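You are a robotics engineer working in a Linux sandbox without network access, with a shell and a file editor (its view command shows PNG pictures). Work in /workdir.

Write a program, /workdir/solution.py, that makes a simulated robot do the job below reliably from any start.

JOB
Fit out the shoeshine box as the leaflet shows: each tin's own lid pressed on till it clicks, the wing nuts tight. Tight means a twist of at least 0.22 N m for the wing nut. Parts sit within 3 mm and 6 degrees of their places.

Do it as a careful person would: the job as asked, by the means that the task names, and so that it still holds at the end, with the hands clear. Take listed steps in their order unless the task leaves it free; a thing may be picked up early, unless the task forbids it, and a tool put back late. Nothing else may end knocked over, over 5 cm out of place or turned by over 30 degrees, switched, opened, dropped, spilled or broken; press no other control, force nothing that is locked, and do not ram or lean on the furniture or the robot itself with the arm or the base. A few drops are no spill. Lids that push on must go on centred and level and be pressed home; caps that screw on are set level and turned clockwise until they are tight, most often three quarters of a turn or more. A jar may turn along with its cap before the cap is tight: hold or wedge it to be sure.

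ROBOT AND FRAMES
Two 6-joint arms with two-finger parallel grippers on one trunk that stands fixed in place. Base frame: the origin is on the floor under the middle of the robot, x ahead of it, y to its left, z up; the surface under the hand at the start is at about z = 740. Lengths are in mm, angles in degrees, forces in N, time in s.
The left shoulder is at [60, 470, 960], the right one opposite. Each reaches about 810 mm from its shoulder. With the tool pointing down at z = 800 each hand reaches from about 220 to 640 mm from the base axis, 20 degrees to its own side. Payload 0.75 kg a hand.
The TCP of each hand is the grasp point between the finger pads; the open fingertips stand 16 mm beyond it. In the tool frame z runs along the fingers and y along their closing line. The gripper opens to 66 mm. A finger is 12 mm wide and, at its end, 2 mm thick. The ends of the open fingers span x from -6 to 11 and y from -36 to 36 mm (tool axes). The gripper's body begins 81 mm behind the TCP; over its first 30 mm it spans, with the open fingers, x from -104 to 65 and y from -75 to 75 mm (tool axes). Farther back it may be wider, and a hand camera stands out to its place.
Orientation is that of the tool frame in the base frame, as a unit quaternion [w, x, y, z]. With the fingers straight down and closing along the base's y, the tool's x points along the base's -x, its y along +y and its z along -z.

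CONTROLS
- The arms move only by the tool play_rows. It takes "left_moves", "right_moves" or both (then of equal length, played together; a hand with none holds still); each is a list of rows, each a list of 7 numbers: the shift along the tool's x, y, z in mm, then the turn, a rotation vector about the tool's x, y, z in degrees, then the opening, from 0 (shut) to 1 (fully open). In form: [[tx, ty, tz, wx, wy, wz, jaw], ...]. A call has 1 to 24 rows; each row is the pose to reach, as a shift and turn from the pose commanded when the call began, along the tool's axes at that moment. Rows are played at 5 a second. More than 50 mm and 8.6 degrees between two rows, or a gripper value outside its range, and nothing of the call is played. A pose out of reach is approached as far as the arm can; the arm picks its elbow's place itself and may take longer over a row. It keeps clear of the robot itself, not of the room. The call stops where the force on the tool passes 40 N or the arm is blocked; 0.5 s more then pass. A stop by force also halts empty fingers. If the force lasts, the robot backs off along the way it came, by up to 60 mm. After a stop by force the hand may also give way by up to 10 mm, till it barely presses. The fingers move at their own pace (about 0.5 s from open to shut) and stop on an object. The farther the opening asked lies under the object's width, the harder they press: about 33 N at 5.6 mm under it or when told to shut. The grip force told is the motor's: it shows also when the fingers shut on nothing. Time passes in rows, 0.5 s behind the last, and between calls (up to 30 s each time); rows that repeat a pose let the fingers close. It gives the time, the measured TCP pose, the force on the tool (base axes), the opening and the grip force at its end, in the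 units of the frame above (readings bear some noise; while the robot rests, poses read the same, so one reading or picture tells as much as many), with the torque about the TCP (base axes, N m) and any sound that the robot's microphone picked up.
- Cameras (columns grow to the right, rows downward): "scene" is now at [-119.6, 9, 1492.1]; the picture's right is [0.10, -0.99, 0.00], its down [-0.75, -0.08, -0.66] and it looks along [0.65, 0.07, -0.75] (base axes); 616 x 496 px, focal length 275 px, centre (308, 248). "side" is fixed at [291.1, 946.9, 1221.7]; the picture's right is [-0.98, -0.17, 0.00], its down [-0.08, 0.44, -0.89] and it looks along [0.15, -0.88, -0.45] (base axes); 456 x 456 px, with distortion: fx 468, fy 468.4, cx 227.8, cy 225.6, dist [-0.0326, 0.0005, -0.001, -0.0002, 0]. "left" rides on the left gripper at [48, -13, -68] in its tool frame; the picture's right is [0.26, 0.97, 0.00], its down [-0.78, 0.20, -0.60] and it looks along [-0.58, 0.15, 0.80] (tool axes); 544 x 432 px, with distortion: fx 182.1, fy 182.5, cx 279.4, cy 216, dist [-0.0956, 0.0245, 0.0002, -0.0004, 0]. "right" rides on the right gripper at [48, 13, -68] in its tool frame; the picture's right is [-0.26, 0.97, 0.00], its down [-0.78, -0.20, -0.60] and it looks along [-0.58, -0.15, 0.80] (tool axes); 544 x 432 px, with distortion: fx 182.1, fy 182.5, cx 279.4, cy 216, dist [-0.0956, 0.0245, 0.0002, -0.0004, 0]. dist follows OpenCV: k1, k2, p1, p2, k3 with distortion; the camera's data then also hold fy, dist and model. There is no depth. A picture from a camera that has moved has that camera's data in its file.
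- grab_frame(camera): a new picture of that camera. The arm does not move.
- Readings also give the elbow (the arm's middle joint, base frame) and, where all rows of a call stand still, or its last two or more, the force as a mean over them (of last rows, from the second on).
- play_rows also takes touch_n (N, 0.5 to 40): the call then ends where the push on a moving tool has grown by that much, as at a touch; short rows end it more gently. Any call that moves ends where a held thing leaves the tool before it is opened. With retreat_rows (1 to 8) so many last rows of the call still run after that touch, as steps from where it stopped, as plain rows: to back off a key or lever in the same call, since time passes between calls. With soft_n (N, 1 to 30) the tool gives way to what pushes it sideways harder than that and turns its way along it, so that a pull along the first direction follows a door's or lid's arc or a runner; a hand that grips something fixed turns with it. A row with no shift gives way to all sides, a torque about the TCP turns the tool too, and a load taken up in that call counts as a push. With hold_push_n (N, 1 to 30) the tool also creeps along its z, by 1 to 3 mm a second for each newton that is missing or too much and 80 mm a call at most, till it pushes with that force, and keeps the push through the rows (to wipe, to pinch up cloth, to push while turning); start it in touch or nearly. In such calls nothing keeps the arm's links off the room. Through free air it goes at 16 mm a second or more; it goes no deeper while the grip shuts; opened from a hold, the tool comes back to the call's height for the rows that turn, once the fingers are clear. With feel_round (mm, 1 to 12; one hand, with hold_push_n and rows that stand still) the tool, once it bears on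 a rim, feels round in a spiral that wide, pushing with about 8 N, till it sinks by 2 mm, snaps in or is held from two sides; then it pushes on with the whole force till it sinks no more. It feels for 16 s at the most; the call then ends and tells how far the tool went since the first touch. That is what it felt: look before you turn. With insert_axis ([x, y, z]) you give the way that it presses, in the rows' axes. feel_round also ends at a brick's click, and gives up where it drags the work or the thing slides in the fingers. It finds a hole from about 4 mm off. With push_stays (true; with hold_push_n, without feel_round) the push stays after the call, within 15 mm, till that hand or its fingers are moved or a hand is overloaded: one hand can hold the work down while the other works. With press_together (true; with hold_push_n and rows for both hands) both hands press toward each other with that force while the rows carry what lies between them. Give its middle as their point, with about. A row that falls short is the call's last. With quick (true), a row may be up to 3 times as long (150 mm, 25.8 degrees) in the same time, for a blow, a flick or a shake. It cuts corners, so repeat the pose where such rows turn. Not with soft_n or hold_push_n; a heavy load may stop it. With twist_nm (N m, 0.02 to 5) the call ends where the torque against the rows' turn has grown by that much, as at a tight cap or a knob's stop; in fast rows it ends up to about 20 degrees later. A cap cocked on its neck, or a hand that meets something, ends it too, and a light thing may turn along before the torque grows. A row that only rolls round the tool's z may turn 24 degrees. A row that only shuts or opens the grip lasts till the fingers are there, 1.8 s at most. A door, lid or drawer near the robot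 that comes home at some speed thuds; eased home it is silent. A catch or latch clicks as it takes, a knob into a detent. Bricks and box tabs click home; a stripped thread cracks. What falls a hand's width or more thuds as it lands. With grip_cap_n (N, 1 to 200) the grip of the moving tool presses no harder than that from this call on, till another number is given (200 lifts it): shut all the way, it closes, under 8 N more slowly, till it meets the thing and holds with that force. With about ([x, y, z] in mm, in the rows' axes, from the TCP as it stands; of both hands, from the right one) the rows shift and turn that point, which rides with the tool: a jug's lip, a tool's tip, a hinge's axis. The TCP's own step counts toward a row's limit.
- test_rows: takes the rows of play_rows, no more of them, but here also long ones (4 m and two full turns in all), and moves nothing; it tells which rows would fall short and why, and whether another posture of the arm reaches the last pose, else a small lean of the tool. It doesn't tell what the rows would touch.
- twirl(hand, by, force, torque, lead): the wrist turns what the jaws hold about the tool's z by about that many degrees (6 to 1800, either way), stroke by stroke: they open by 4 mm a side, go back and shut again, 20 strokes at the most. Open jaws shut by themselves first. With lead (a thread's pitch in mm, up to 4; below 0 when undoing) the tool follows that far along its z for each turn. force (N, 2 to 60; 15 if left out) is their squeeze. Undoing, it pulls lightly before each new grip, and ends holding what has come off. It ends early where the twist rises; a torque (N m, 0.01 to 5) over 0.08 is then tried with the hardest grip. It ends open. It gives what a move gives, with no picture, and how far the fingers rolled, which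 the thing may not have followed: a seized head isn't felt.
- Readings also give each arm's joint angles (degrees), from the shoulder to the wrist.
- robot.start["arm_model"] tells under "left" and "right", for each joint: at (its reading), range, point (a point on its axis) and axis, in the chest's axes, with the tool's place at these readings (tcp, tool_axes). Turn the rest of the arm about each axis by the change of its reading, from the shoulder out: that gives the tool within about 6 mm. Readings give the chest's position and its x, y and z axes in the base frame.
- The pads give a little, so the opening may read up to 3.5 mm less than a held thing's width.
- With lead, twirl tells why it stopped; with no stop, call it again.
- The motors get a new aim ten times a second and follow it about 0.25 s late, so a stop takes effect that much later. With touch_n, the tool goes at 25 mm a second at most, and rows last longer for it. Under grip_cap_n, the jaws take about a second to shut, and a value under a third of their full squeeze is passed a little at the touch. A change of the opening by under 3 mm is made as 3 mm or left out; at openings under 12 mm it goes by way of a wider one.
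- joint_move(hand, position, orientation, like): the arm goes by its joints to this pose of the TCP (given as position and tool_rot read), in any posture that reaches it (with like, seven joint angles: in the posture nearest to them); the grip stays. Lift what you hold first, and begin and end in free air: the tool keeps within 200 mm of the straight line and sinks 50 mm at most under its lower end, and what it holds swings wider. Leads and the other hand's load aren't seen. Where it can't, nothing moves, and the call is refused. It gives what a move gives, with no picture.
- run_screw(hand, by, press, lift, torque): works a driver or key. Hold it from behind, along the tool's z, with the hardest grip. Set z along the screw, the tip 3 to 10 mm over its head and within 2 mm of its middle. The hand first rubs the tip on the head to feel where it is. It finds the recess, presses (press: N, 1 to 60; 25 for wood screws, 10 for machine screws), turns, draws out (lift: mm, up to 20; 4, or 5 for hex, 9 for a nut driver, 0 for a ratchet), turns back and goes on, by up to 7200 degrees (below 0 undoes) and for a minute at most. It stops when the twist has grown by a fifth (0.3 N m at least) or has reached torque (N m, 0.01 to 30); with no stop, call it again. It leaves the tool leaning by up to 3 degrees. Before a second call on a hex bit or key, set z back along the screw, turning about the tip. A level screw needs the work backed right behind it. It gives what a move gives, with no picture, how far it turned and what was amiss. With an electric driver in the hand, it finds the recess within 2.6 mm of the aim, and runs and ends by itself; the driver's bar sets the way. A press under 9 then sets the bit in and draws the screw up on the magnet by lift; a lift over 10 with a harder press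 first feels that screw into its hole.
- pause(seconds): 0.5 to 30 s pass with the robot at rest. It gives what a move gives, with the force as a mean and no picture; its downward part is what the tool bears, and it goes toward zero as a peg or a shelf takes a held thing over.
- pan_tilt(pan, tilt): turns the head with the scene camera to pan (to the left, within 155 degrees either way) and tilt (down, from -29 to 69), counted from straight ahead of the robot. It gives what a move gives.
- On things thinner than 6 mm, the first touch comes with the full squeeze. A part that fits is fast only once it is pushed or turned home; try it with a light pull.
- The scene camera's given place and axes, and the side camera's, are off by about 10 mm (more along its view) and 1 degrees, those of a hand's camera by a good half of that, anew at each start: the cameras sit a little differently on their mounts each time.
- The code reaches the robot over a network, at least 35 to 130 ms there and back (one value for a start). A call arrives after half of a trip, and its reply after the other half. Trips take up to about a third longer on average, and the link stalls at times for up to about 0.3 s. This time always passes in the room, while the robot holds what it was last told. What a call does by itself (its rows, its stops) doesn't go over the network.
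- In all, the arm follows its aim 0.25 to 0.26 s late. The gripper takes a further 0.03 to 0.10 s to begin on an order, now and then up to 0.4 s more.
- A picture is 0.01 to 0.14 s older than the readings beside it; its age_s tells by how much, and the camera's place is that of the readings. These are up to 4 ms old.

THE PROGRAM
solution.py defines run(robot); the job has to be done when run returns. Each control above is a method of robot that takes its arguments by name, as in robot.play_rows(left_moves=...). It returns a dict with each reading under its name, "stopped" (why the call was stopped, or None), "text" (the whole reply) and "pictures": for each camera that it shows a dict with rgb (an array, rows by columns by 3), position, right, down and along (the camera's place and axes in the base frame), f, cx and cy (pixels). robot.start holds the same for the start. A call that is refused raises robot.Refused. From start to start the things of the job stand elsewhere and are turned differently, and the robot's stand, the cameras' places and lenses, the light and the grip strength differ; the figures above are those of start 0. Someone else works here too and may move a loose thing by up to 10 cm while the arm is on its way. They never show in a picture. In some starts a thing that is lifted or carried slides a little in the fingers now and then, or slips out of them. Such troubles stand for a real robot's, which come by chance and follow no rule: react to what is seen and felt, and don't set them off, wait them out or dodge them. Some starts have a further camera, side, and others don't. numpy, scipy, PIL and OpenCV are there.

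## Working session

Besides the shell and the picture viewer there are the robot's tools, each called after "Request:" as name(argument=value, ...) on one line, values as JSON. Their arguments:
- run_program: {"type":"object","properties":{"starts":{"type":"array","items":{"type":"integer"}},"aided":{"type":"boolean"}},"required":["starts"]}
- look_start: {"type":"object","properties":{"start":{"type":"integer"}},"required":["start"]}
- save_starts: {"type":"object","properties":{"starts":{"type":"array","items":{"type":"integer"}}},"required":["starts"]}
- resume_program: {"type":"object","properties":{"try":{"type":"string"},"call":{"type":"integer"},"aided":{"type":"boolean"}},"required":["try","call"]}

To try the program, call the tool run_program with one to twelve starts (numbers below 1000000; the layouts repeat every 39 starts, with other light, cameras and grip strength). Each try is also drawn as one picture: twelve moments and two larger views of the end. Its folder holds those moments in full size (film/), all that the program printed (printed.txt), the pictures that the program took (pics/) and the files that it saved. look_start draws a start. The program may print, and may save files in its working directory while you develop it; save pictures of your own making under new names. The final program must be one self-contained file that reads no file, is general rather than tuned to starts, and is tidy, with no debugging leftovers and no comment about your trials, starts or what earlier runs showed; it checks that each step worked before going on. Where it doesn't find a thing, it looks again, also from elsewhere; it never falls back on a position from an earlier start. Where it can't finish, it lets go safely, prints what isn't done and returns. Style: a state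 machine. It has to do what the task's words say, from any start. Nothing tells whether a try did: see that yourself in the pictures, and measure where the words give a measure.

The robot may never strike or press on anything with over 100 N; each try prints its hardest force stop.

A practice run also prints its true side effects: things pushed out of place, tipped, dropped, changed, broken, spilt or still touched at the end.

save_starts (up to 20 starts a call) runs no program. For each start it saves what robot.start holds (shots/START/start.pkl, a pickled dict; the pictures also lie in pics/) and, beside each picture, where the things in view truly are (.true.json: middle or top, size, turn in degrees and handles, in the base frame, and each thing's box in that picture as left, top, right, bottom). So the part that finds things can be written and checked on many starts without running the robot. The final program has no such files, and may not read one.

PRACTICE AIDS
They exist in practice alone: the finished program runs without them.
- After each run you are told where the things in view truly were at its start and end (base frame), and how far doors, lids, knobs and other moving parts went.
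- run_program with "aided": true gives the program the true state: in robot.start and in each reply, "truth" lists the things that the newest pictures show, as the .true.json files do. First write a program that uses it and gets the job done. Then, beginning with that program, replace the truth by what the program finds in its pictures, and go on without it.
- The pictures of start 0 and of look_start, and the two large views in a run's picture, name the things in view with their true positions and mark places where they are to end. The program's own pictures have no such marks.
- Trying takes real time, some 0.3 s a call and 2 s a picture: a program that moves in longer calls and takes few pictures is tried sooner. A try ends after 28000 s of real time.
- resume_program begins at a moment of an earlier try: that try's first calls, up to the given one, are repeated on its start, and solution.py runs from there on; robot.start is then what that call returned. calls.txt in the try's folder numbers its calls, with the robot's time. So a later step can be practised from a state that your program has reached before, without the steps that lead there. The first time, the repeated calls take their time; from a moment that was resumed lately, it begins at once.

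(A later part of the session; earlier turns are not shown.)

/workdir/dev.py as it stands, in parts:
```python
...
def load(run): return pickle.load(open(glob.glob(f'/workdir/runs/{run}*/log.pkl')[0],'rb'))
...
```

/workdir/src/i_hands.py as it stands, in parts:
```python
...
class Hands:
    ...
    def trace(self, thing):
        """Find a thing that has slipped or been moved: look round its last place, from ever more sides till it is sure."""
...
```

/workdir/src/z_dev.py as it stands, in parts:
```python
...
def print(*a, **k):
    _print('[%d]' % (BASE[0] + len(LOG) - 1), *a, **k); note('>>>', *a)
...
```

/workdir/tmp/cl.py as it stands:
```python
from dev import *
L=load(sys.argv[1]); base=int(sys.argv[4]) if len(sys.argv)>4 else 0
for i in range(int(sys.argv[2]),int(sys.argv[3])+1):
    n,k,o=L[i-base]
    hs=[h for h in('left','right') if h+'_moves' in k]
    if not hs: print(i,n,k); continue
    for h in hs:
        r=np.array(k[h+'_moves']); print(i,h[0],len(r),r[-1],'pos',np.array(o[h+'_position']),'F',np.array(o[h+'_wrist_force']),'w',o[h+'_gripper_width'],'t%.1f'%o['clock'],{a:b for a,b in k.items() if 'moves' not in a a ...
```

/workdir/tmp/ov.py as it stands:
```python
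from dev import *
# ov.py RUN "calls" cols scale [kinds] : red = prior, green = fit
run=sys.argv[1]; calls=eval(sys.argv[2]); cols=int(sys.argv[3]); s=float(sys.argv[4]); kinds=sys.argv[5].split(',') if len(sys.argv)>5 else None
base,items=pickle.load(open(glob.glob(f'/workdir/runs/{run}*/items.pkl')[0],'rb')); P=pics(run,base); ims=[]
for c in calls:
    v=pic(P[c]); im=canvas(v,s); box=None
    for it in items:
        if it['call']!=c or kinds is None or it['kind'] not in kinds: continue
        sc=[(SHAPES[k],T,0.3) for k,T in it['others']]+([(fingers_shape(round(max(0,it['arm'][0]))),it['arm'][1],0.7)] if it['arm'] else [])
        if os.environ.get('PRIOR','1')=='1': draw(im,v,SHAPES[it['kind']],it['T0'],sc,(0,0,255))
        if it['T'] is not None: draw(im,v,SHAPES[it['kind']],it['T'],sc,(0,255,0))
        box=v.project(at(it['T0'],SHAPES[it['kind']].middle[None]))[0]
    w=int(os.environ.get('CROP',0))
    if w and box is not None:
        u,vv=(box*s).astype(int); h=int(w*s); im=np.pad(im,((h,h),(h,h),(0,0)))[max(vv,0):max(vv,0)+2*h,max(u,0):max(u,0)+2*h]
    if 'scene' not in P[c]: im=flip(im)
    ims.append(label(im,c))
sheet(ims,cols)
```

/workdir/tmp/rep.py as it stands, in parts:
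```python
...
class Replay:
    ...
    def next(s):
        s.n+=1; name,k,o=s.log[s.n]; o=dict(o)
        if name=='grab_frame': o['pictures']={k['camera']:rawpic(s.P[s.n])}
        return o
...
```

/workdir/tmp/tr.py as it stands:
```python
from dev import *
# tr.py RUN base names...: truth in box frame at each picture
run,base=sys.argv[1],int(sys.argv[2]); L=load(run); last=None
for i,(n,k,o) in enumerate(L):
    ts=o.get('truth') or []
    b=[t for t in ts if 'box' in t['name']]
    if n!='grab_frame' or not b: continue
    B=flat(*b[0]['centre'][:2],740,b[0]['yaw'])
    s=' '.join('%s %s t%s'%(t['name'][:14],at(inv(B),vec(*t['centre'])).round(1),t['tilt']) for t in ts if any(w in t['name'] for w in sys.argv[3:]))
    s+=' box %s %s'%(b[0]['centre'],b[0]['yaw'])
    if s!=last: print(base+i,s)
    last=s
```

```bash
cd /workdir && awk -F'[][]' '$2+0>=305 && $2+0<=385' runs/053_start240/trace.txt | cut -c1-170;  awk -F'[][]' '$2+0>=505 && $2+0<=575' runs/053_start240/trace.txt | cut -c1-170; ./py tmp/tr.py 053_start240 0 "neutral" | awk '$1>320 && $1<400' | cut -c1-150
```

```text
[320]   look l box 0.77/293 d (0.2 -0.1 0.0 0.0 -0.0 0.1)  w57.2
[320]   verify tin 0.87 0.92 d (0.8 -0.2 0.0 0.0 -0.0 -0.0)
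== [319-320] t549 cpu0 VERIFY -> CHECK (0.9 0.0 0.0) true in box (96.7 -40.3 4.0) tilt 8
== [320-320] t549 cpu0 CHECK -> LOOK_OVER 
== [320-323] t556 cpu0 LOOK_OVER -> PLAN 
== [323-323] t556 cpu4 PLAN -> APPROACH black lid at (421.3 326.3 740.0) -> box left cost 12.9 lean 40 drop 18
[325]   look l lid 0.78/101 d (0.1 0.0 -0.0 0.0 -0.0 -0.0)  w65.9
== [323-325] t565 cpu0 APPROACH -> PICK 
[327]   look l lid 0.67/92 d (-0.0 0.3 0.0 0.0 -0.0 -0.0)  w65.9
[331]   look l lid 0.71/81 d (0.2 -0.6 -0.4 0.0 1.7 0.0)  w56.5
== [325-331] t571 cpu0 PICK -> INSERT 
[334]   look l box 0.71/105 lid 0.66/81 d (0.3 0.0 -0.3 -0.1 0.4 -0.0) seat (-0.3 -1.0 44.7) tilt 0.6 w56.5
[336]   look l box 0.60/94 lid 0.66/72 d (-0.5 0.1 0.3 0.2 -0.1 0.0) seat (0.2 -0.2 18.7) tilt 0.2 w56.5
[338]   look l box 0.68/100 lid 0.64/70 d (-0.1 0.1 0.1 0.2 -0.1 0.0) seat (0.4 -0.0 17.2) tilt 0.5 w56.5
[339]   look r box 0.78/213 lid 0.65/18W d (-0.7 -0.2 -3.3 -0.1 -9.7 0.1) seat (0.7 0.6 13.8) tilt 9.6 w65.9
== [331-339] t589 cpu3 INSERT -> RECOVER 
== [339-340] t592 cpu0 RECOVER -> LOOK_OVER 
== [340-344] t604 cpu0 LOOK_OVER -> PLAN 
== [344-344] t604 cpu0 PLAN -> SET_DOWN 
[346]   look l lid 0.79/83W d (1.4 0.0 3.9 0.0 8.0 -0.1)  w56.5
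[348]   look l lid 0.78/83 d (0.2 -0.0 -0.0 0.0 -0.2 0.0)  w56.5
[353]   look l lid 0.86/107 d (-0.2 0.4 0.0 -0.0 0.0 -0.0)  w65.9
== [344-353] t618 cpu0 SET_DOWN -> LOOK_OVER (351.9 539.9 740.0) true [354.0, 535.0, 745.0] yaw -122.0 tilt 0
== [353-356] t624 cpu0 LOOK_OVER -> PLAN 
== [356-356] t624 cpu11 PLAN -> APPROACH black lid at (351.9 539.9 740.0) -> (278.6 22.7 756.0) left cost 0.1 lean 5 drop 0
[358]   look l lid 0.85/103 d (-0.4 -0.7 -0.0 -0.0 0.0 -0.0)  w65.9
== [356-358] t638 cpu0 APPROACH -> PICK 
[360]   look l lid 0.87/112 d (-0.0 -0.0 0.0 -0.0 -0.0 -0.0)  w65.9
[365]   look l lid 0.91/113 d (-0.0 -0.7 0.3 0.1 0.0 -0.0)  w56.5
== [358-365] t645 cpu0 PICK -> SET_DOWN 
[368]   look l box 0.87/194 bar 0.92/96 lid 0.87/113 d (0.0 0.0 0.0 0.1 0.0 -0.0)  w56.5
[370]   look l lid 0.87/113 d (0.0 0.0 -0.0 -0.0 -0.1 0.0)  w56.5
[375]   look l lid 0.83/84 d (-0.2 -0.2 -0.0 -0.0 0.0 -0.0)  w65.9
== [365-375] t661 cpu1 SET_DOWN -> LOOK_OVER (280.9 24.1 756.0) true [278.0, 22.0, 761.0] yaw 134.0 tilt 0
== [375-378] t667 cpu0 LOOK_OVER -> PLAN 
== [378-378] t667 cpu16 PLAN -> APPROACH black lid at (280.9 24.1 756.0) -> box right cost 8.6 lean 20 drop 18
[381]   look r box 0.81/132 bar 0.75/68 lid 0.71/93 d (-1.0 -0.3 -0.0 -0.0 -0.0 0.0)  w63.0
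== [378-381] t690 cpu0 APPROACH -> PICK 
[383]   look r lid 0.83/94 d (-0.2 0.0 -0.0 -0.0 0.0 0.0)  w63.0
== [381-389] t698 cpu0 PICK -> INSERT 
[507]   look l box 0.75/220 d (0.1 -0.1 0.0 0.0 -0.0 0.0)  w0.0
[510]   look l box 0.79/226 d (-0.2 -0.3 0.0 0.0 0.0 0.1)  w65.9
[514]   look l box 0.70/278 d (-0.0 0.2 -0.0 -0.0 0.0 0.1)  w65.9
[514]   verify lid 0.40 1.04 0.42 0.99 0.47 0.95 0.95 0.96 d (6.9 -1.6 5.7 0.1 -9.1 -0.1)
== [506-514] t935 cpu6 VERIFY -> CHECK (7.7 5.7 9.1) true in box (100.7 -40.2 18.0) tilt 9
== [514-514] t935 cpu0 CHECK -> NUDGE 
[519]   look l box 0.78/208 d (-0.0 -0.3 0.0 0.0 -0.0 -0.1)  w0.0
== [514-527] t972 cpu10 NUDGE -> VERIFY 
[528]   look l box 0.77/220 d (-0.1 0.1 0.0 -0.0 -0.0 -0.1)  w0.0
[531]   look l box 0.77/223 d (0.1 0.1 0.0 0.0 -0.0 -0.0)  w65.9
[533]   look l box 0.79/361 d (0.1 -0.2 0.0 0.0 0.0 -0.0)  w65.9
[533]   verify lid 0.61 0.96 0.57 0.92 0.61 0.88 0.88 0.81 d (4.4 1.6 5.0 -0.5 -8.4 0.0)
== [527-533] t984 cpu5 VERIFY -> CHECK (5.1 5.0 8.4) true in box (99.7 -37.3 18.0) tilt 8
== [533-533] t984 cpu0 CHECK -> NUDGE 
[537]   look l box 0.78/209 d (-0.2 0.2 0.0 -0.0 -0.0 -0.0)  w0.0
== [533-543] t1017 cpu9 NUDGE -> VERIFY 
[544]   look l box 0.76/225 d (-0.0 -0.2 0.0 0.0 -0.0 0.0)  w0.0
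[548]   look l box 0.73/390 d (-0.0 0.2 0.0 0.0 -0.0 -0.0)  w65.5
[552]   look r box 0.77/209 d (-0.1 -0.1 -0.0 0.0 0.0 -0.0)  w65.9
[552]   verify lid 0.61 1.01 0.58 0.94 0.61 0.91 0.90 0.92 d (3.9 1.4 5.3 -0.2 -8.3 -0.1)
== [543-552] t1044 cpu5 VERIFY -> CHECK (4.6 5.3 8.3) true in box (98.7 -37.3 18.0) tilt 8
== [552-552] t1044 cpu0 CHECK -> NUDGE 
[556]   look l box 0.75/215 d (-0.0 -0.1 0.0 0.0 -0.0 0.0)  w0.0
== [552-564] t1077 cpu8 NUDGE -> VERIFY 
[565]   look l box 0.75/230 d (-0.1 -0.2 0.0 0.0 -0.0 0.0)  w0.0
[568]   look l box 0.74/335 d (0.1 0.3 0.0 -0.0 -0.0 0.1)  w65.9
[570]   look l box 0.74/211 d (0.1 0.1 0.0 0.0 0.0 0.0)  w65.9
[570]   verify lid 0.48 0.93 0.51 0.92 0.48 0.88 0.88 0.94 d (6.1 1.0 5.6 -0.1 -8.8 0.1)
== [564-570] t1092 cpu6 VERIFY -> CHECK (6.7 5.6 8.8) true in box (101.7 -38.2 18.0) tilt 9
== [570-570] t1092 cpu0 CHECK -> RECOVER 
== [570-570] t1092 cpu0 RECOVER -> LOOK_OVER 
== [570-573] t1102 cpu0 LOOK_OVER -> PLAN 
== [573-573] t1102 cpu54 PLAN -> RECOVER 
== [573-573] t1102 cpu0 RECOVER -> LOOK_OVER 
== [573-574] t1102 cpu0 LOOK_OVER -> PLAN missing ['neutral lid']
== [574-574] t1102 cpu0 PLAN -> TRACE 
== [574-596] t1320 cpu196 TRACE -> RECOVER 
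```

```bash
cd /workdir && awk -F'[][]' '($2+0>=270 && $2+0<=440)' runs/053_start244/trace.txt | grep -v "look . box [0-9./]* d\|look . box - d" | cut -c1-210; ./py tmp/cl.py 053_start244 322 337
```

```text
[271]   look l box 0.75/159 tin 0.66/82 d (-0.1 0.1 0.4 0.0 -0.6 -0.0) seat (-1.5 -0.9 17.9) tilt 0.7 w53.5
[273]   look l box 0.76/153 tin 0.68/76 d (-0.2 0.1 0.1 0.0 0.0 -0.0) seat (2.2 0.0 12.4) tilt 0.1 w53.5
[280]   verify tin 1.04 1.12 d (0.7 -0.3 -0.2 0.0 -0.2 -0.0)
== [279-280] t493 cpu0 VERIFY -> CHECK (0.8 -0.2 0.2) true in box (-95.2 -38.6 5.0) tilt 0
== [280-280] t493 cpu0 CHECK -> LOOK_OVER 
== [280-282] t499 cpu0 LOOK_OVER -> PLAN 
== [282-282] t499 cpu1 PLAN -> APPROACH brown tin at (531.3 478.9 740.0) -> box left cost 0.1 lean 5 drop 0
[284]   look l tin 0.76/91 d (0.0 0.0 -0.0 0.0 0.0 0.0)  w66.0
== [282-284] t504 cpu0 APPROACH -> PICK 
[286]   look l tin 0.77/93 d (-0.1 -0.0 0.0 0.0 0.0 -0.0)  w66.0
[290]   look l tin 0.82/85 d (0.1 -0.5 0.8 0.1 0.5 -0.0)  w51.0
== [284-290] t509 cpu0 PICK -> INSERT 
[293]   look l box 0.77/303 tin 0.86/85 d (-0.1 -0.1 0.1 -0.2 0.0 -0.0) seat (-2.0 -0.4 43.9) tilt 0.7 w51.0
[295]   look l box 0.78/235 tin 0.72/85 d (-0.0 0.0 -0.3 0.1 0.2 0.0) seat (-1.9 -0.6 18.5) tilt 0.2 w51.0
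[297]   look l box 0.79/213 tin 0.74/85 d (0.0 0.1 -0.2 0.1 0.0 0.0) seat (1.8 1.4 10.8) tilt 0.8 w51.0
[304]    !! play_rows stopped in row 2 (left hand): it sank and bears again, or is held from two sides; the commanded pose is now the measured one ['the left tool went since the first touch: [-3.5, 4.0, -6.6]',
[305]   look l box 0.80/150 tin 0.75/72 d (-0.1 -0.1 0.1 -0.1 0.7 -0.0) seat (-0.6 -1.2 -0.8) tilt 0.7 w51.0
== [290-308] t535 cpu1 INSERT -> VERIFY 
[314]   verify tin 1.01 1.16 0.98 1.09 1.00 1.04 1.05 1.05 d (-0.5 -0.8 -0.0 0.0 0.1 0.0)
== [308-314] t550 cpu4 VERIFY -> CHECK (1.0 -0.0 0.1) true in box (-1.3 -40.3 5.0) tilt 0
== [314-314] t550 cpu0 CHECK -> LOOK_OVER 
== [314-316] t557 cpu0 LOOK_OVER -> PLAN 
== [316-316] t557 cpu3 PLAN -> APPROACH neutral tin at (529.5 342.1 740.0) -> box left cost 6.3 lean 15 drop 8
[318]   look l box 0.85/16 tin 0.58/71 d (-0.1 -0.1 -0.0 0.0 0.0 0.0)  w66.0
== [316-318] t564 cpu0 APPROACH -> PICK 
[320]   look l tin 0.62/73 d (-0.1 0.1 -0.0 -0.0 0.0 -0.0)  w66.0
[324]   look l tin 0.64/64 d (0.1 0.3 0.2 -0.6 1.1 0.1)  w50.8
== [318-324] t570 cpu0 PICK -> INSERT 
[327]   look l box 0.82/192 tin 0.65/64 d (0.2 -0.2 0.1 -0.3 -0.3 0.0) seat (-0.7 1.7 44.0) tilt 0.8 w50.8
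== [324-328] t583 cpu1 INSERT -> RECOVER 
== [328-329] t585 cpu0 RECOVER -> LOOK_OVER 
== [329-332] t593 cpu0 LOOK_OVER -> PLAN 
== [332-332] t593 cpu0 PLAN -> INSERT 
== [332-334] t602 cpu0 INSERT -> RECOVER 
== [334-335] t604 cpu0 RECOVER -> LOOK_OVER 
[336]    !! play_rows stopped in row 18 (left hand): the held thing left the tool; the commanded pose is now the measured one ['heard: thud, thud', 'stopped in row 18 (left hand): the held thing left the tool; 
== [335-336] t609 cpu0 LOOK_OVER -> RECOVER 
== [336-336] t609 cpu0 RECOVER -> LOOK_OVER 
[337]    !! play_rows None ['heard: thud, thud']
== [336-338] t614 cpu0 LOOK_OVER -> PLAN missing ['neutral tin']
== [338-338] t614 cpu0 PLAN -> TRACE 
[341]   locate neutral tin 2 merit 0.69 (496.8 -99.8 767.6) tilt 90 yaw 82 (3, 3, 0.7, 2, 2, 5) cpu 2 true [([974.0, 698.0, 11.0], 180)]
[344]   locate neutral tin 3 merit 0.93 (362.5 428.9 800.9) tilt 1 yaw -39 (5, 5, 5, 10, 10, 10) cpu 8 true [([974.0, 698.0, 11.0], 180)]
[346]   locate neutral tin 4 merit 0.79 (281.0 251.7 769.7) tilt 90 yaw 116 (5, 5, 5, 10, 10, 10) cpu 18 true [([974.0, 698.0, 11.0], 180)]
[348]   locate neutral tin 5 merit 0.68 (362.4 155.1 759.0) tilt 175 yaw 151 (5, 5, 5, 10, 10, 10) cpu 21 true [([974.0, 698.0, 11.0], 180)]
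[351]   locate neutral tin 6 merit 0.71 (364.8 154.3 759.5) tilt 8 yaw 93 (5, 5, 5, 10, 10, 10) cpu 26 true [([974.0, 698.0, 11.0], 180)]
[353]   locate neutral tin 7 merit 0.93 (365.6 155.1 755.3) tilt 1 yaw -63 (5, 5, 5, 10, 10, 10) cpu 30 true [([974.0, 698.0, 11.0], 180)]
== [338-353] t723 cpu108 TRACE -> LOOK_OVER 
== [353-356] t761 cpu0 LOOK_OVER -> PLAN 
== [356-356] t761 cpu100 PLAN -> RECOVER 
== [356-356] t761 cpu0 RECOVER -> LOOK_OVER 
== [356-357] t761 cpu0 LOOK_OVER -> PLAN missing ['neutral tin']
== [357-357] t761 cpu0 PLAN -> TRACE 
[361]   locate neutral tin 2 merit 0.87 (506.6 228.9 767.6) tilt 90 yaw -64 (3, 3, 0.7, 2, 2, 5) cpu 2 true [([974.0, 698.0, 11.0], 180)]
[363]   locate neutral tin 3 merit 0.94 (379.3 62.5 756.5) tilt 1 yaw -41 (5, 5, 5, 10, 10, 10) cpu 17 true [([974.0, 698.0, 11.0], 180)]
[368]   locate neutral tin 4 merit 1.00 (366.7 155.2 755.0) tilt 4 yaw 17 (5, 5, 5, 10, 10, 10) cpu 34 true [([974.0, 698.0, 11.0], 180)]
[371]   locate neutral tin 5 merit 1.01 (365.7 155.6 755.6) tilt 4 yaw 36 (5, 5, 5, 10, 10, 10) cpu 41 true [([974.0, 698.0, 11.0], 180)]
== [357-371] t871 cpu96 TRACE -> LOOK_OVER 
== [371-374] t910 cpu0 LOOK_OVER -> PLAN 
== [374-374] t910 cpu99 PLAN -> RECOVER 
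== [374-374] t910 cpu0 RECOVER -> LOOK_OVER 
== [374-375] t910 cpu0 LOOK_OVER -> PLAN missing ['neutral tin']
== [375-375] t910 cpu0 PLAN -> TRACE 
[378]   locate neutral tin 2 merit 0.69 (496.4 -100.5 767.6) tilt 90 yaw 83 (3, 3, 0.7, 2, 2, 5) cpu 3 true [([974.0, 698.0, 11.0], 180)]
[380]   locate neutral tin 3 merit 0.99 (365.0 156.0 755.0) tilt 7 yaw 168 (5, 5, 5, 10, 10, 10) cpu 15 true [([974.0, 698.0, 11.0], 180)]
[382]   locate neutral tin 4 merit 0.98 (379.9 62.8 755.6) tilt 2 yaw -129 (5, 5, 5, 10, 10, 10) cpu 30 true [([974.0, 698.0, 11.0], 180)]
[384]   locate neutral tin 5 merit 0.99 (379.6 62.6 755.8) tilt 1 yaw 153 (5, 5, 5, 10, 10, 10) cpu 35 true [([974.0, 698.0, 11.0], 180)]
== [375-384] t1004 cpu86 TRACE -> LOOK_OVER 
== [384-386] t1040 cpu0 LOOK_OVER -> PLAN 
== [386-386] t1040 cpu25 PLAN -> APPROACH neutral tin at (379.3 63.4 744.5) -> (500.0 570.0 740.0) left cost 2.6 lean 5 drop 0
[388]   look l box 0.83/311 tin 0.81/29 d (0.8 0.5 0.0 0.9 -1.1 -0.0)  w59.8
== [386-388] t1070 cpu0 APPROACH -> PICK 
[390]   look l tin 0.76/38W d (-0.3 -0.7 0.1 -0.3 -0.2 0.0)  w59.8
[395]   look l tin 0.83/84 d (-0.0 0.2 -0.4 -0.0 0.7 -0.0)  w51.0
== [388-395] t1077 cpu0 PICK -> SET_DOWN 
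[398]   look l tin 0.81/84 d (0.2 0.0 0.3 0.1 -0.7 0.0)  w51.0
[400]   look l tin 0.80/85 d (-0.0 -0.0 0.0 -0.0 0.0 0.0)  w51.0
[405]   look l tin 0.77/90 d (0.2 -0.2 -0.0 0.0 0.0 0.0)  w59.2
== [395-405] t1091 cpu0 SET_DOWN -> LOOK_OVER (501.1 568.8 740.0) true [974.0, 698.0, 11.0] yaw 25.0 tilt 180
== [405-407] t1094 cpu0 LOOK_OVER -> PLAN 
== [407-407] t1094 cpu3 PLAN -> APPROACH neutral tin at (501.1 568.8 740.0) -> box left cost 6.3 lean 15 drop 8
[409]   look l tin 0.72/75 d (0.1 0.2 -0.0 -0.0 0.0 0.0)  w66.0
== [407-409] t1101 cpu0 APPROACH -> PICK 
[411]   look l tin 0.69/73 d (0.1 -0.0 -0.0 -0.0 0.0 -0.0)  w66.0
[415]   look l tin 0.70/71 d (0.1 1.3 0.6 1.2 1.0 -0.2)  w53.2
== [409-415] t1107 cpu0 PICK -> INSERT 
[418]   look l box 0.81/191 tin 0.64/71 d (-0.2 -0.1 0.1 -0.3 0.1 0.0) seat (-3.4 0.5 47.0) tilt 0.4 w53.2
[420]   look l box 0.80/147 tin 0.70/65W d (2.9 -0.1 -0.6 0.1 -8.5 0.1) seat (-2.4 -2.1 16.6) tilt 8.6 w53.2
[422]   look l box 0.79/156 tin 0.67/65 d (-0.0 -0.0 -0.4 0.1 -0.3 0.0) seat (-0.7 -0.9 8.7) tilt 0.7 w53.2
== [415-431] t1130 cpu1 INSERT -> VERIFY 
[432]   verify tin 1.08 1.08 d (0.2 0.1 -0.1 -0.0 0.0 -0.0)
== [431-432] t1130 cpu0 VERIFY -> CHECK (0.2 -0.1 0.0) true in box (-538.9 642.2 -740.0) tilt 180
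== [432-432] t1130 cpu0 CHECK -> LOOK_OVER 
== [432-435] t1138 cpu0 LOOK_OVER -> PLAN 
== [435-435] t1138 cpu2 PLAN -> APPROACH black lid at (631.4 387.4 740.0) -> box left cost 1.6 lean 20 drop 8
[437]   look l lid 0.91/102 d (0.2 0.2 -0.0 -0.0 0.0 0.0)  w66.0
== [435-437] t1145 cpu0 APPROACH -> PICK 
[439]   look l lid 0.90/107 d (0.0 -0.1 0.0 0.0 -0.0 0.0)  w66.0
== [437-445] t1153 cpu0 PICK -> INSERT 
322 l 2 [0. 0. 0. 0. 0. 0. 0.] pos [528.8 348.9 771.6] F [-4.3  2.   6.5] w 50.8 t568.4   
323 l 6 [  6.72   2.47 -47.3    0.37  -2.01  -0.45   0.  ] pos [528.4 348.9 799.9] F [ 2.  -0.4 -5.1] w 50.8 t570.2   
324 grab_frame {'camera': 'left'}
325 l 24 [  48.46 -194.58  -83.56  -17.73   -8.38  103.36    0.  ] pos [495.2 149.3 893.4] F [-4.9  3.8  0.1] w 50.8 t576.2   
326 l 21 [-201.66  -48.51   50.07  -15.      9.22   94.41    0.  ] pos [392.5 -21.7 817.7] F [-0.1 -0.8  2.3] w 50.8 t581.0   
327 grab_frame {'camera': 'left'}
328 l 6 [-9.49  6.07 23.2  -0.82  0.72  0.76  0.  ] pos [391.  -21.3 793.1] F [1.1 0.1 2.4] w 50.4 t582.9   
329 l 6 [ 21.95  -2.63 -64.26  -1.19   1.74  -0.82   0.  ] pos [389.6 -22.2 835.5] F [ 0.9 -3.1 -4.9] w 50.4 t584.7   
330 l 24 [-111.54 -429.25 -223.43   17.91   -4.32 -136.2     0.  ] pos [ 407.1  424.2 1061. ] F [ 7.7 -1.3  0.9] w 50.4 t590.2   
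331 l 12 [ 148.87 -104.63  -21.16    5.33    1.73  -66.96    0.  ] pos [ 249.4  519.6 1078.3] F [4.  0.9 2.1] w 50.4 t593.2   
332 grab_frame {'camera': 'scene'}
333 l 24 [-231.86 -299.54  109.78  -12.86   -1.56  134.71    0.  ] pos [477.3 224.  969.2] F [-6.4  4.1 -2. ] w 50.4 t599.2   
334 l 13 [-260.27   97.49  119.55   -7.58    4.63   74.52    0.  ] pos [389.4 -21.  815.8] F [-5.3  9.9  0.9] w 50.4 t602.4   
335 l 6 [ 17.31  -4.99 -61.22  -0.68   1.18  -0.91   0.  ] pos [390.1 -21.9 859.2] F [ 2.1 -3.2 -5.5] w 50.4 t604.3   
336 l 24 [-147.32 -406.33 -207.71   16.81   -4.64 -135.87    0.  ] pos [ 459.6  316.5 1031.1] F [0.2 0.2 0. ] w 0.0 t609.0  stopped in row 18 (left hand): the held  thud, thud
337 l 19 [ 133.9  -257.23  -62.19    9.09    2.48 -107.77    0.  ] pos [ 250.9  520.1 1078.7] F [4.4 1.2 2.1] w 0.0 t613.6   thud, thud
```

```bash
cd /workdir && cat > tmp/sl.py <<'EOF'
from dev import *
import re
W=collections.defaultdict(list)
for d in sorted(glob.glob('runs/0[345]*')):
    run=os.path.basename(d)
    if not os.path.exists(d+'/trace.txt') or int(run[:3])<35: continue
    try: L=load(run); base=pickle.load(open(d+'/items.pkl','rb'))[0]
    except Exception: continue
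    if base: continue
    picks=[]; name=None
    for l in open(d+'/trace.txt'):
        m=re.match(r'== \[(\d+)-(\d+)\].*PLAN -> APPROACH (.*?) at .* (left|right) cost \S+ lean (\S+)',l)
        if m: name,hand,lean=m.group(3,4,5)
        m=re.match(r'== \[(\d+)-(\d+)\].* PICK -> ',l)
        if m: picks.append((int(m[1]),int(m[2]),name,hand,lean))
    for a,b,name,hand,lean in picks:
        i=next((i for i in range(a,b+1) if L[i][0]=='play_rows' and L[i][1][hand+'_moves'][-1][6]==0),None)
        if i is None: continue
        t0=L[i][2]['clock']; ws=[]; end='ok'
        for j in range(i,len(L)):
            n,k,o=L[j]
            if n!='play_rows': continue
            if hand+'_moves' in k and k[hand+'_moves'][-1][6]>0: break
            if 'left the tool' in (o.get('stopped') or ''): end='SLIP call %d after %.0fs z %.0f'%(j,o['clock']-t0,o[hand+'_position'][2]); break
            ws.append(o[hand+'_gripper_width'])
        W[name.split()[-1]].append((ws[0] if ws else 0,min(ws or [0]),max(ws or [0])))
        if end!='ok': print(run,name,'lean',lean,ws[:3],ws[-1:],end)
for k,v in W.items():
    v=np.array(v); print(k,len(v),'first',np.percentile(v[:,0],[0,5,25,50,75,95,100]),'min',np.sort(v[:,1])[:8],'drop',np.sort(v[:,0]-v[:,1])[-6:])
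print(np.histogram(np.array(W['tin'])[:,0],np.arange(49,56,.5)))
EOF
./py tmp/sl.py
```

```text
035_start120 wing nut lean 0 [16.0, 16.0] [16.0] SLIP call 646 after 5s z 810
035_start121 red-capped bottle lean 15 [24.8, 24.8] [24.8] SLIP call 367 after 4s z 852
035_start121 blue-capped bottle lean 25 [25.5, 25.5] [25.5] SLIP call 463 after 4s z 905
035_start126 brown tin lean 10 [50.8] [50.8] SLIP call 239 after 2s z 804
036_start130 neutral tin lean 30 [53.4] [53.4] SLIP call 260 after 2s z 799
036_start130 red-capped bottle lean 35 [26.1] [26.1] SLIP call 519 after 3s z 851
036_start131 footrest bar lean 25 [53.4, 53.4] [53.4] SLIP call 105 after 4s z 897
038_start135 blue-capped bottle lean 10 [25.6] [25.6] SLIP call 475 after 3s z 850
038_start135 wing nut lean 0 [16.4] [16.4] SLIP call 688 after 2s z 785
038_start138 footrest bar lean 5 [53.4, 54.1] [54.1] SLIP call 583 after 4s z 798
038_start139 footrest bar lean 0 [53.4, 54.0] [54.0] SLIP call 71 after 3s z 789
038_start142 black tin lean 35 [53.4, 53.4] [53.4] SLIP call 222 after 4s z 876
038_start142 brown tin lean 10 [53.4, 53.4] [53.4] SLIP call 261 after 4s z 871
044_start186 brown tin lean 15 [51.3] [51.3] SLIP call 367 after 2s z 798
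044_start186 brown tin lean 15 [53.4, 53.4] [53.4] SLIP call 383 after 5s z 902
044_start191 black tin lean 15 [51.2, 51.2] [51.2] SLIP call 199 after 4s z 888
044_start191 brown tin lean 5 [51.0, 51.0] [51.0] SLIP call 243 after 8s z 903
045_start194 black tin lean 15 [53.5] [53.5] SLIP call 245 after 2s z 797
053_start241 red-capped bottle lean 35 [26.2] [26.2] SLIP call 522 after 2s z 854
053_start244 neutral tin lean 15 [50.8, 50.8, 50.8] [50.4] SLIP call 336 after 41s z 1031
lid 130 first [56.2  56.34 56.5  56.65 56.8  56.9  57.  ] min [56.2 56.2 56.3 56.3 56.3 56.3 56.3 56.3] drop [0.2 0.3 0.3 0.4 0.4 0.4]
nut 112 first [10.6 15.4 15.9 16.2 16.4 16.6 16.7] min [10.6 14.8 15.  15.1 15.1 15.2 15.3 15.3] drop [0.7 0.7 0.8 1.  1.1 1.2]
divider 171 first [ 0.   2.6  2.8  2.9  3.1  3.2 35. ] min [0.  0.  0.  0.  2.6 2.6 2.6 2.6] drop [0.4 0.4 0.4 0.4 0.4 0.8]
tin 154 first [50.7  50.9  51.1  52.55 53.4  53.5  53.6 ] min [50.4 50.5 50.6 50.7 50.7 50.8 50.8 50.8] drop [1.5 1.6 1.7 2.2 2.4 2.5]
bar 65 first [53.3  53.3  53.4  53.4  53.5  53.58 53.6 ] min [53.3 53.3 53.3 53.3 53.3 53.3 53.3 53.3] drop [0. 0. 0. 0. 0. 0.]
bottle 82 first [24.5  24.61 25.1  25.6  25.8  26.   26.2 ] min [24.5 24.5 24.6 24.6 24.6 24.6 24.6 24.7] drop [0.2 0.2 0.2 0.2 0.3 1.3]
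dauber 71 first [20.1  20.2  20.55 20.7  20.9  21.   21.3 ] min [20.1 20.1 20.2 20.2 20.2 20.2 20.2 20.2] drop [0.2 0.2 0.2 0.3 0.4 0.4]
pad 25 first [20.8 55.  55.1 55.1 55.2 55.7 55.7] min [20.8 55.  55.  55.  55.  55.1 55.1 55.1] drop [0.  0.  0.  0.  0.  0.5]
(array([ 0,  0,  0,  9, 51,  2,  9, 16, 53, 14,  0,  0,  0]), array([49. , 49.5, 50. , 50.5, 51. , 51.5, 52. , 52.5, 53. , 53.5, 54. , 54.5, 55. , 55.5]))
```

```bash
cd /workdir && awk -F'[][]' '($2+0>=100 && $2+0<=150)' runs/053_start234/trace.txt | cut -c1-150; ./py tmp/cl.py 053_start234 124 131; echo; awk -F'[][]' '($2+0>=255 && $2+0<=365)' runs/053_start245/trace.txt | grep -v "look . box [0-9./]* d\|look . box - d" | cut -c1-190
```

```text
[105]   look r long 0.73/39 d (0.1 -0.2 0.1 0.4 -0.0 -0.2)  w2.9
[108]   look r box 0.75/418 long 0.85/39 d (0.1 -0.1 0.4 -0.5 0.2 -0.1) seat (-0.1 -0.5 54.4) tilt 0.6 w2.9
[110]   look r box 0.75/404 long 0.88/39 d (0.1 -0.1 0.2 -0.1 -0.0 0.0) seat (1.0 1.0 47.1) tilt 0.0 w2.9
[112]   look r box 0.77/341 long 0.82/39 d (0.0 0.1 0.3 0.1 0.1 -0.1) seat (1.0 -0.4 43.0) tilt 0.3 w2.9
[116]   look r box 0.75/337 long 0.89/39 d (0.1 0.1 0.2 0.2 0.0 0.0) seat (0.8 -0.2 35.8) tilt 0.2 w2.9
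[117]   look l box 0.89/394 long 0.84/117 d (-0.2 -0.0 -1.4 -0.0 -0.4 0.1) seat (0.5 -0.3 34.4) tilt 0.5 w66.1
[120]   look r box 0.75/345 long 0.83/40 d (0.0 0.1 -0.0 0.1 0.0 -0.1) seat (-0.3 0.6 35.9) tilt 0.4 w2.9
[121]   look l box 0.89/412 long 0.85/114 d (-0.1 0.1 0.8 -0.0 0.0 0.1) seat (-0.4 0.8 36.7) tilt 0.4 w66.1
[124]   look r box 0.76/325 long 0.87/40 d (0.1 -0.1 0.1 -0.0 -0.0 0.0) seat (1.7 0.8 25.0) tilt 0.0 w2.9
[125]   look l box 0.88/393 long 0.86/110 d (-0.4 -0.0 -0.2 0.0 0.1 0.1) seat (1.4 0.7 24.8) tilt 0.1 w66.1
[127]   look r box 0.75/302 long 0.73/39 d (-0.1 0.1 0.0 0.0 0.1 -0.0) seat (-1.5 0.5 8.1) tilt 0.9 w2.9
[128]   look l box 0.88/399 long 0.84/102 d (-1.1 -0.1 -0.0 -0.1 2.7 -0.2) seat (-2.4 0.3 8.1) tilt 3.2 w66.1
== [105-128] t228 cpu10 INSERT -> RECOVER 
== [128-129] t231 cpu0 RECOVER -> LOOK_OVER 
== [129-134] t248 cpu4 LOOK_OVER -> PLAN 
== [134-134] t248 cpu0 PLAN -> INSERT 
[137]   look r box 0.79/340 long 0.84/38 d (-0.0 0.1 -0.2 -0.3 0.2 0.3) seat (0.1 0.1 55.3) tilt 0.1 w2.9
[139]   look r box 0.78/347 long 0.83/38 d (0.1 0.1 -0.1 -0.1 -0.1 0.1) seat (-0.3 2.4 46.1) tilt 0.2 w2.9
[141]   look r box 0.76/339 long 0.82/38 d (0.0 0.2 -0.2 0.3 0.1 -0.2) seat (1.4 2.4 43.6) tilt 0.5 w2.9
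[145]   look r box 0.77/333 long 0.87/38 d (0.1 0.0 -0.2 -0.0 -0.0 -0.1) seat (-0.1 1.8 38.5) tilt 0.5 w2.9
[146]   look l box 0.82/398 long 0.81/116W d (-1.2 -0.2 -7.5 0.0 1.1 -0.1) seat (-1.4 1.6 31.0) tilt 1.5 w66.1
== [134-164] t296 cpu4 INSERT -> VERIFY 
124 grab_frame {'camera': 'right'}
125 grab_frame {'camera': 'left'}
126 r 14 [-9.85 -2.73 27.93  0.36 -0.13 -0.01  0.  ] pos [452.8 -16.5 797.9] F [-0.7  0.8 13.1] w 2.9 t227.8   
127 grab_frame {'camera': 'right'}
128 grab_frame {'camera': 'left'}
129 r 6 [ 29.77   2.04 -72.23  -2.07   1.77  -1.3    0.  ] pos [450.9 -17.  841.2] F [ 0.9 -0.1 -6.1] w 2.9 t230.7   
130 l 24 [-119.69  372.48 -291.87  -43.82   34.32   -6.86    1.  ] pos [ 323.7  514.1 1055.6] F [5.9 0.1 2.4] w 66.1 t236.1   
131 l 6 [ 66.98  24.18 -29.49  14.     7.74  10.09   1.  ] pos [ 249.8  519.8 1078.8] F [4.2 0.6 3.2] w 66.1 t237.8   

[256]   look l box 0.78/340 short 0.90/35 d (0.2 0.0 0.0 -0.0 -0.0 0.1) seat (-0.1 -0.7 38.2) tilt 0.2 w2.9
[257]   look r box 0.76/410 short 0.77/63 d (-0.2 -0.0 0.1 -0.1 0.2 -0.0) seat (-0.3 -0.6 38.3) tilt 0.4 w65.9
[260]   look l box 0.77/315 short 0.93/35 d (0.0 0.1 0.0 0.1 0.0 0.1) seat (-0.6 0.3 24.1) tilt 0.2 w2.9
[261]   look r box 0.76/398 short 0.81/59 d (0.0 -0.0 -0.2 0.1 -0.0 -0.0) seat (-0.5 0.5 23.9) tilt 0.3 w65.9
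[265]   look l box 0.79/276 short 0.89/32 d (0.0 0.1 0.0 0.0 0.0 0.1) seat (-0.6 0.4 11.0) tilt 0.3 w2.9
[266]   look r box 0.76/390 short 0.77/48 d (0.2 -0.0 0.4 0.1 0.0 -0.1) seat (-0.5 0.5 11.5) tilt 0.4 w65.9
[268]   look l box 0.77/244 short 0.90/33 d (-0.1 -0.0 -0.0 -0.1 0.1 0.1) seat (-0.1 -0.1 0.6) tilt 0.2 w2.9
[269]   look r box 0.78/386 short 0.84/44 d (0.3 -0.0 0.3 -0.0 0.0 -0.1) seat (0.0 -0.3 0.9) tilt 0.2 w65.9
[275]   verify short 0.99 1.01 d (-0.2 0.0 0.0 0.0 0.0 -0.3)
== [274-275] t458 cpu0 VERIFY -> CHECK (0.2 0.0 0.0) true in box (-46.7 -0.9 12.0) tilt 0
== [275-275] t458 cpu0 CHECK -> LOOK_OVER 
[277]   refind [('short divider', False)]
== [275-277] t463 cpu1 LOOK_OVER -> PLAN missing ['short divider']
== [277-277] t463 cpu0 PLAN -> SEARCH 
[304]   refind [('short divider', False)]
[304]   locate short divider 13 merit 1.17 (461.7 -191.8 764.0) tilt 1 yaw -93 (10, 1.5, 0.02, 7, 0.02, 1.5) cpu 13 true [([459.0, -195.0, 764.0], 0), ([481.0, 124.0, 770.0], 0)]
== [277-304] t504 cpu19 SEARCH -> RECOVER missing ['short divider']
== [304-304] t504 cpu0 RECOVER -> LOOK_OVER 
== [304-305] t504 cpu0 LOOK_OVER -> PLAN missing ['short divider']
== [305-305] t504 cpu0 PLAN -> TRACE 
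[308]   locate short divider 2 merit 1.22 (461.5 -192.4 764.0) tilt 4 yaw 87 (10, 1.5, 0.02, 7, 0.02, 1.5) cpu 2 true [([459.0, -195.0, 764.0], 0), ([481.0, 124.0, 770.0], 0)]
== [305-308] t526 cpu2 TRACE -> LOOK_OVER 
== [308-310] t532 cpu0 LOOK_OVER -> PLAN 
== [310-310] t532 cpu0 PLAN -> APPROACH short divider at (462.0 -194.3 746.1) -> box right cost 8.7 lean 40 drop 0
[313]   look r box 0.81/102 short 0.80/58 d (-0.1 0.2 0.0 0.4 -0.0 0.0)  w18.0
== [310-313] t541 cpu0 APPROACH -> PICK 
[315]   look r short 0.71/71 d (-0.0 0.2 0.0 0.7 -0.0 -0.0)  w18.0
[320]   look r short 0.86/57 d (0.5 -0.2 0.0 0.1 -0.6 0.4)  w3.2
== [313-320] t548 cpu0 PICK -> INSERT 
[322]   look r box 0.83/411 short 0.81/57 d (0.4 -0.0 0.1 -0.1 -0.4 0.0) seat (0.0 4.8 62.0) tilt 0.3 w3.2
[324]   look r box 0.82/389 short 0.86/57 d (0.3 0.0 0.2 -0.0 -0.4 0.1) seat (-0.8 -3.1 45.4) tilt 0.5 w3.2
[327]   look r box 0.79/404 short 0.87/57 d (0.3 0.0 0.2 -0.0 -0.2 -0.0) seat (-1.2 -2.0 38.7) tilt 0.2 w3.2
[328]   look l box 0.79/285 short 0.92/55 d (-0.8 -0.1 -0.8 -0.0 1.5 -0.1) seat (-0.4 -1.7 37.9) tilt 1.5 w65.9
[332]   look r box 0.77/396 short 0.88/56 d (0.1 -0.0 -0.1 -0.1 -0.2 0.0) seat (-0.6 -0.3 37.9) tilt 0.2 w3.2
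[333]   look l box 0.79/278 short 0.90/54 d (-0.1 -0.1 -0.0 0.0 0.2 0.0) seat (-0.4 -0.1 37.8) tilt 0.1 w65.9
[336]   look r box 0.78/411 short 0.89/56 d (0.0 -0.0 -0.1 0.3 0.0 0.2) seat (0.8 1.3 28.3) tilt 0.5 w3.2
[337]   look l box 0.80/263 short 0.91/50 d (-0.3 -0.0 -0.1 0.1 -0.2 0.0) seat (0.9 1.2 28.2) tilt 0.5 w65.9
== [320-338] t578 cpu2 INSERT -> RECOVER 
== [338-341] t582 cpu0 RECOVER -> LOOK_OVER 
== [341-345] t594 cpu0 LOOK_OVER -> PLAN 
== [345-345] t594 cpu0 PLAN -> HAND_OVER 
[348]   look r short 0.83/54 d (0.1 0.0 -0.1 -0.3 -0.3 -0.2)  w3.2
[349]   look l short 0.82/57 d (-0.2 0.1 0.3 -0.1 0.4 -0.3)  w17.6
[351]   look r short 0.84/46 d (0.1 -0.1 -0.0 -0.0 -0.1 0.1)  w3.2
[352]   look l short 0.80/58 d (0.2 -0.1 0.1 0.0 -0.3 -0.1)  w17.6
[354]   look r short 0.81/45 d (-0.0 -0.0 0.0 -0.0 -0.0 0.1)  w3.2
[355]   look l short 0.77/58 d (0.3 0.0 0.2 0.1 -0.1 -0.0)  w17.6
[361]   look l short 0.86/40 d (-0.0 1.0 -0.2 -0.1 0.2 0.3)  w2.9
== [345-361] t619 cpu1 HAND_OVER -> PLAN 
== [361-361] t619 cpu0 PLAN -> INSERT 
[363]   look l box 0.79/450 short 0.89/40 d (-0.0 -0.0 -0.2 -0.0 0.1 -0.0) seat (1.5 -3.1 61.4) tilt 0.6 w2.9
[365]   look l box 0.74/383 short 0.87/40 d (0.0 0.1 -0.2 0.0 0.1 0.0) seat (-1.0 0.3 45.0) tilt 0.2 w2.9
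== [361-389] t673 cpu7 INSERT -> VERIFY 
```

```bash
cd /workdir && PRIOR=0 ./py tmp/ov.py 053_start234 "[125,128]" 2 1.5 long && cp tmp/a.png tmp/b1.png && PRIOR=0 ./py tmp/ov.py 053_start239 "[307,308]" 2 1.5 short && ./py -c "
import cv2,numpy as np
cv2.imwrite('tmp/a.png',np.vstack([cv2.imread('tmp/b1.png'),cv2.imread('tmp/a.png')]))"; ./py tmp/tr.py 053_start234 0 long | awk '$1>115 && $1<135'; ./py tmp/tr.py 053_start239 0 short | awk '$1>295 && $1<316'
```

```text
116 long divider [-0.1 -1.  64. ] t0 box [454.0, -17.0, 815.0] -85.0
120 long divider [-1.   0.1 66. ] t1 box [454.0, -17.0, 815.0] -85.0
121 long divider [-1.   0.1 67. ] t1 box [454.0, -17.0, 815.0] -85.0
124 long divider [ 1.  -0.1 55. ] t0 box [454.0, -17.0, 815.0] -85.0
127 long divider [-1.1 -0.9 38. ] t3 box [454.0, -16.0, 815.0] -85.0
134 long divider [ 467.5 -259.3  317. ] t8 box [456.0, -29.0, 815.0] -84.0
299 short divider [-47.   1.  30.] t0 short divider [46.  0. 55.] t3 box [457.0, 69.0, 815.0] -90.0
304 short divider [-46.   1.  30.] t1 short divider [47. -1. 43.] t4 box [457.0, 70.0, 815.0] -90.0
307 short divider [-46.   0.  30.] t0 short divider [47.  0. 36.] t3 box [458.0, 71.0, 815.0] -90.0
314 short divider [-47.   -2.9  38. ] t5 short divider [ 592.3 -143.9  314. ] t24 box [437.0, 56.0, 823.0] -96.0
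```

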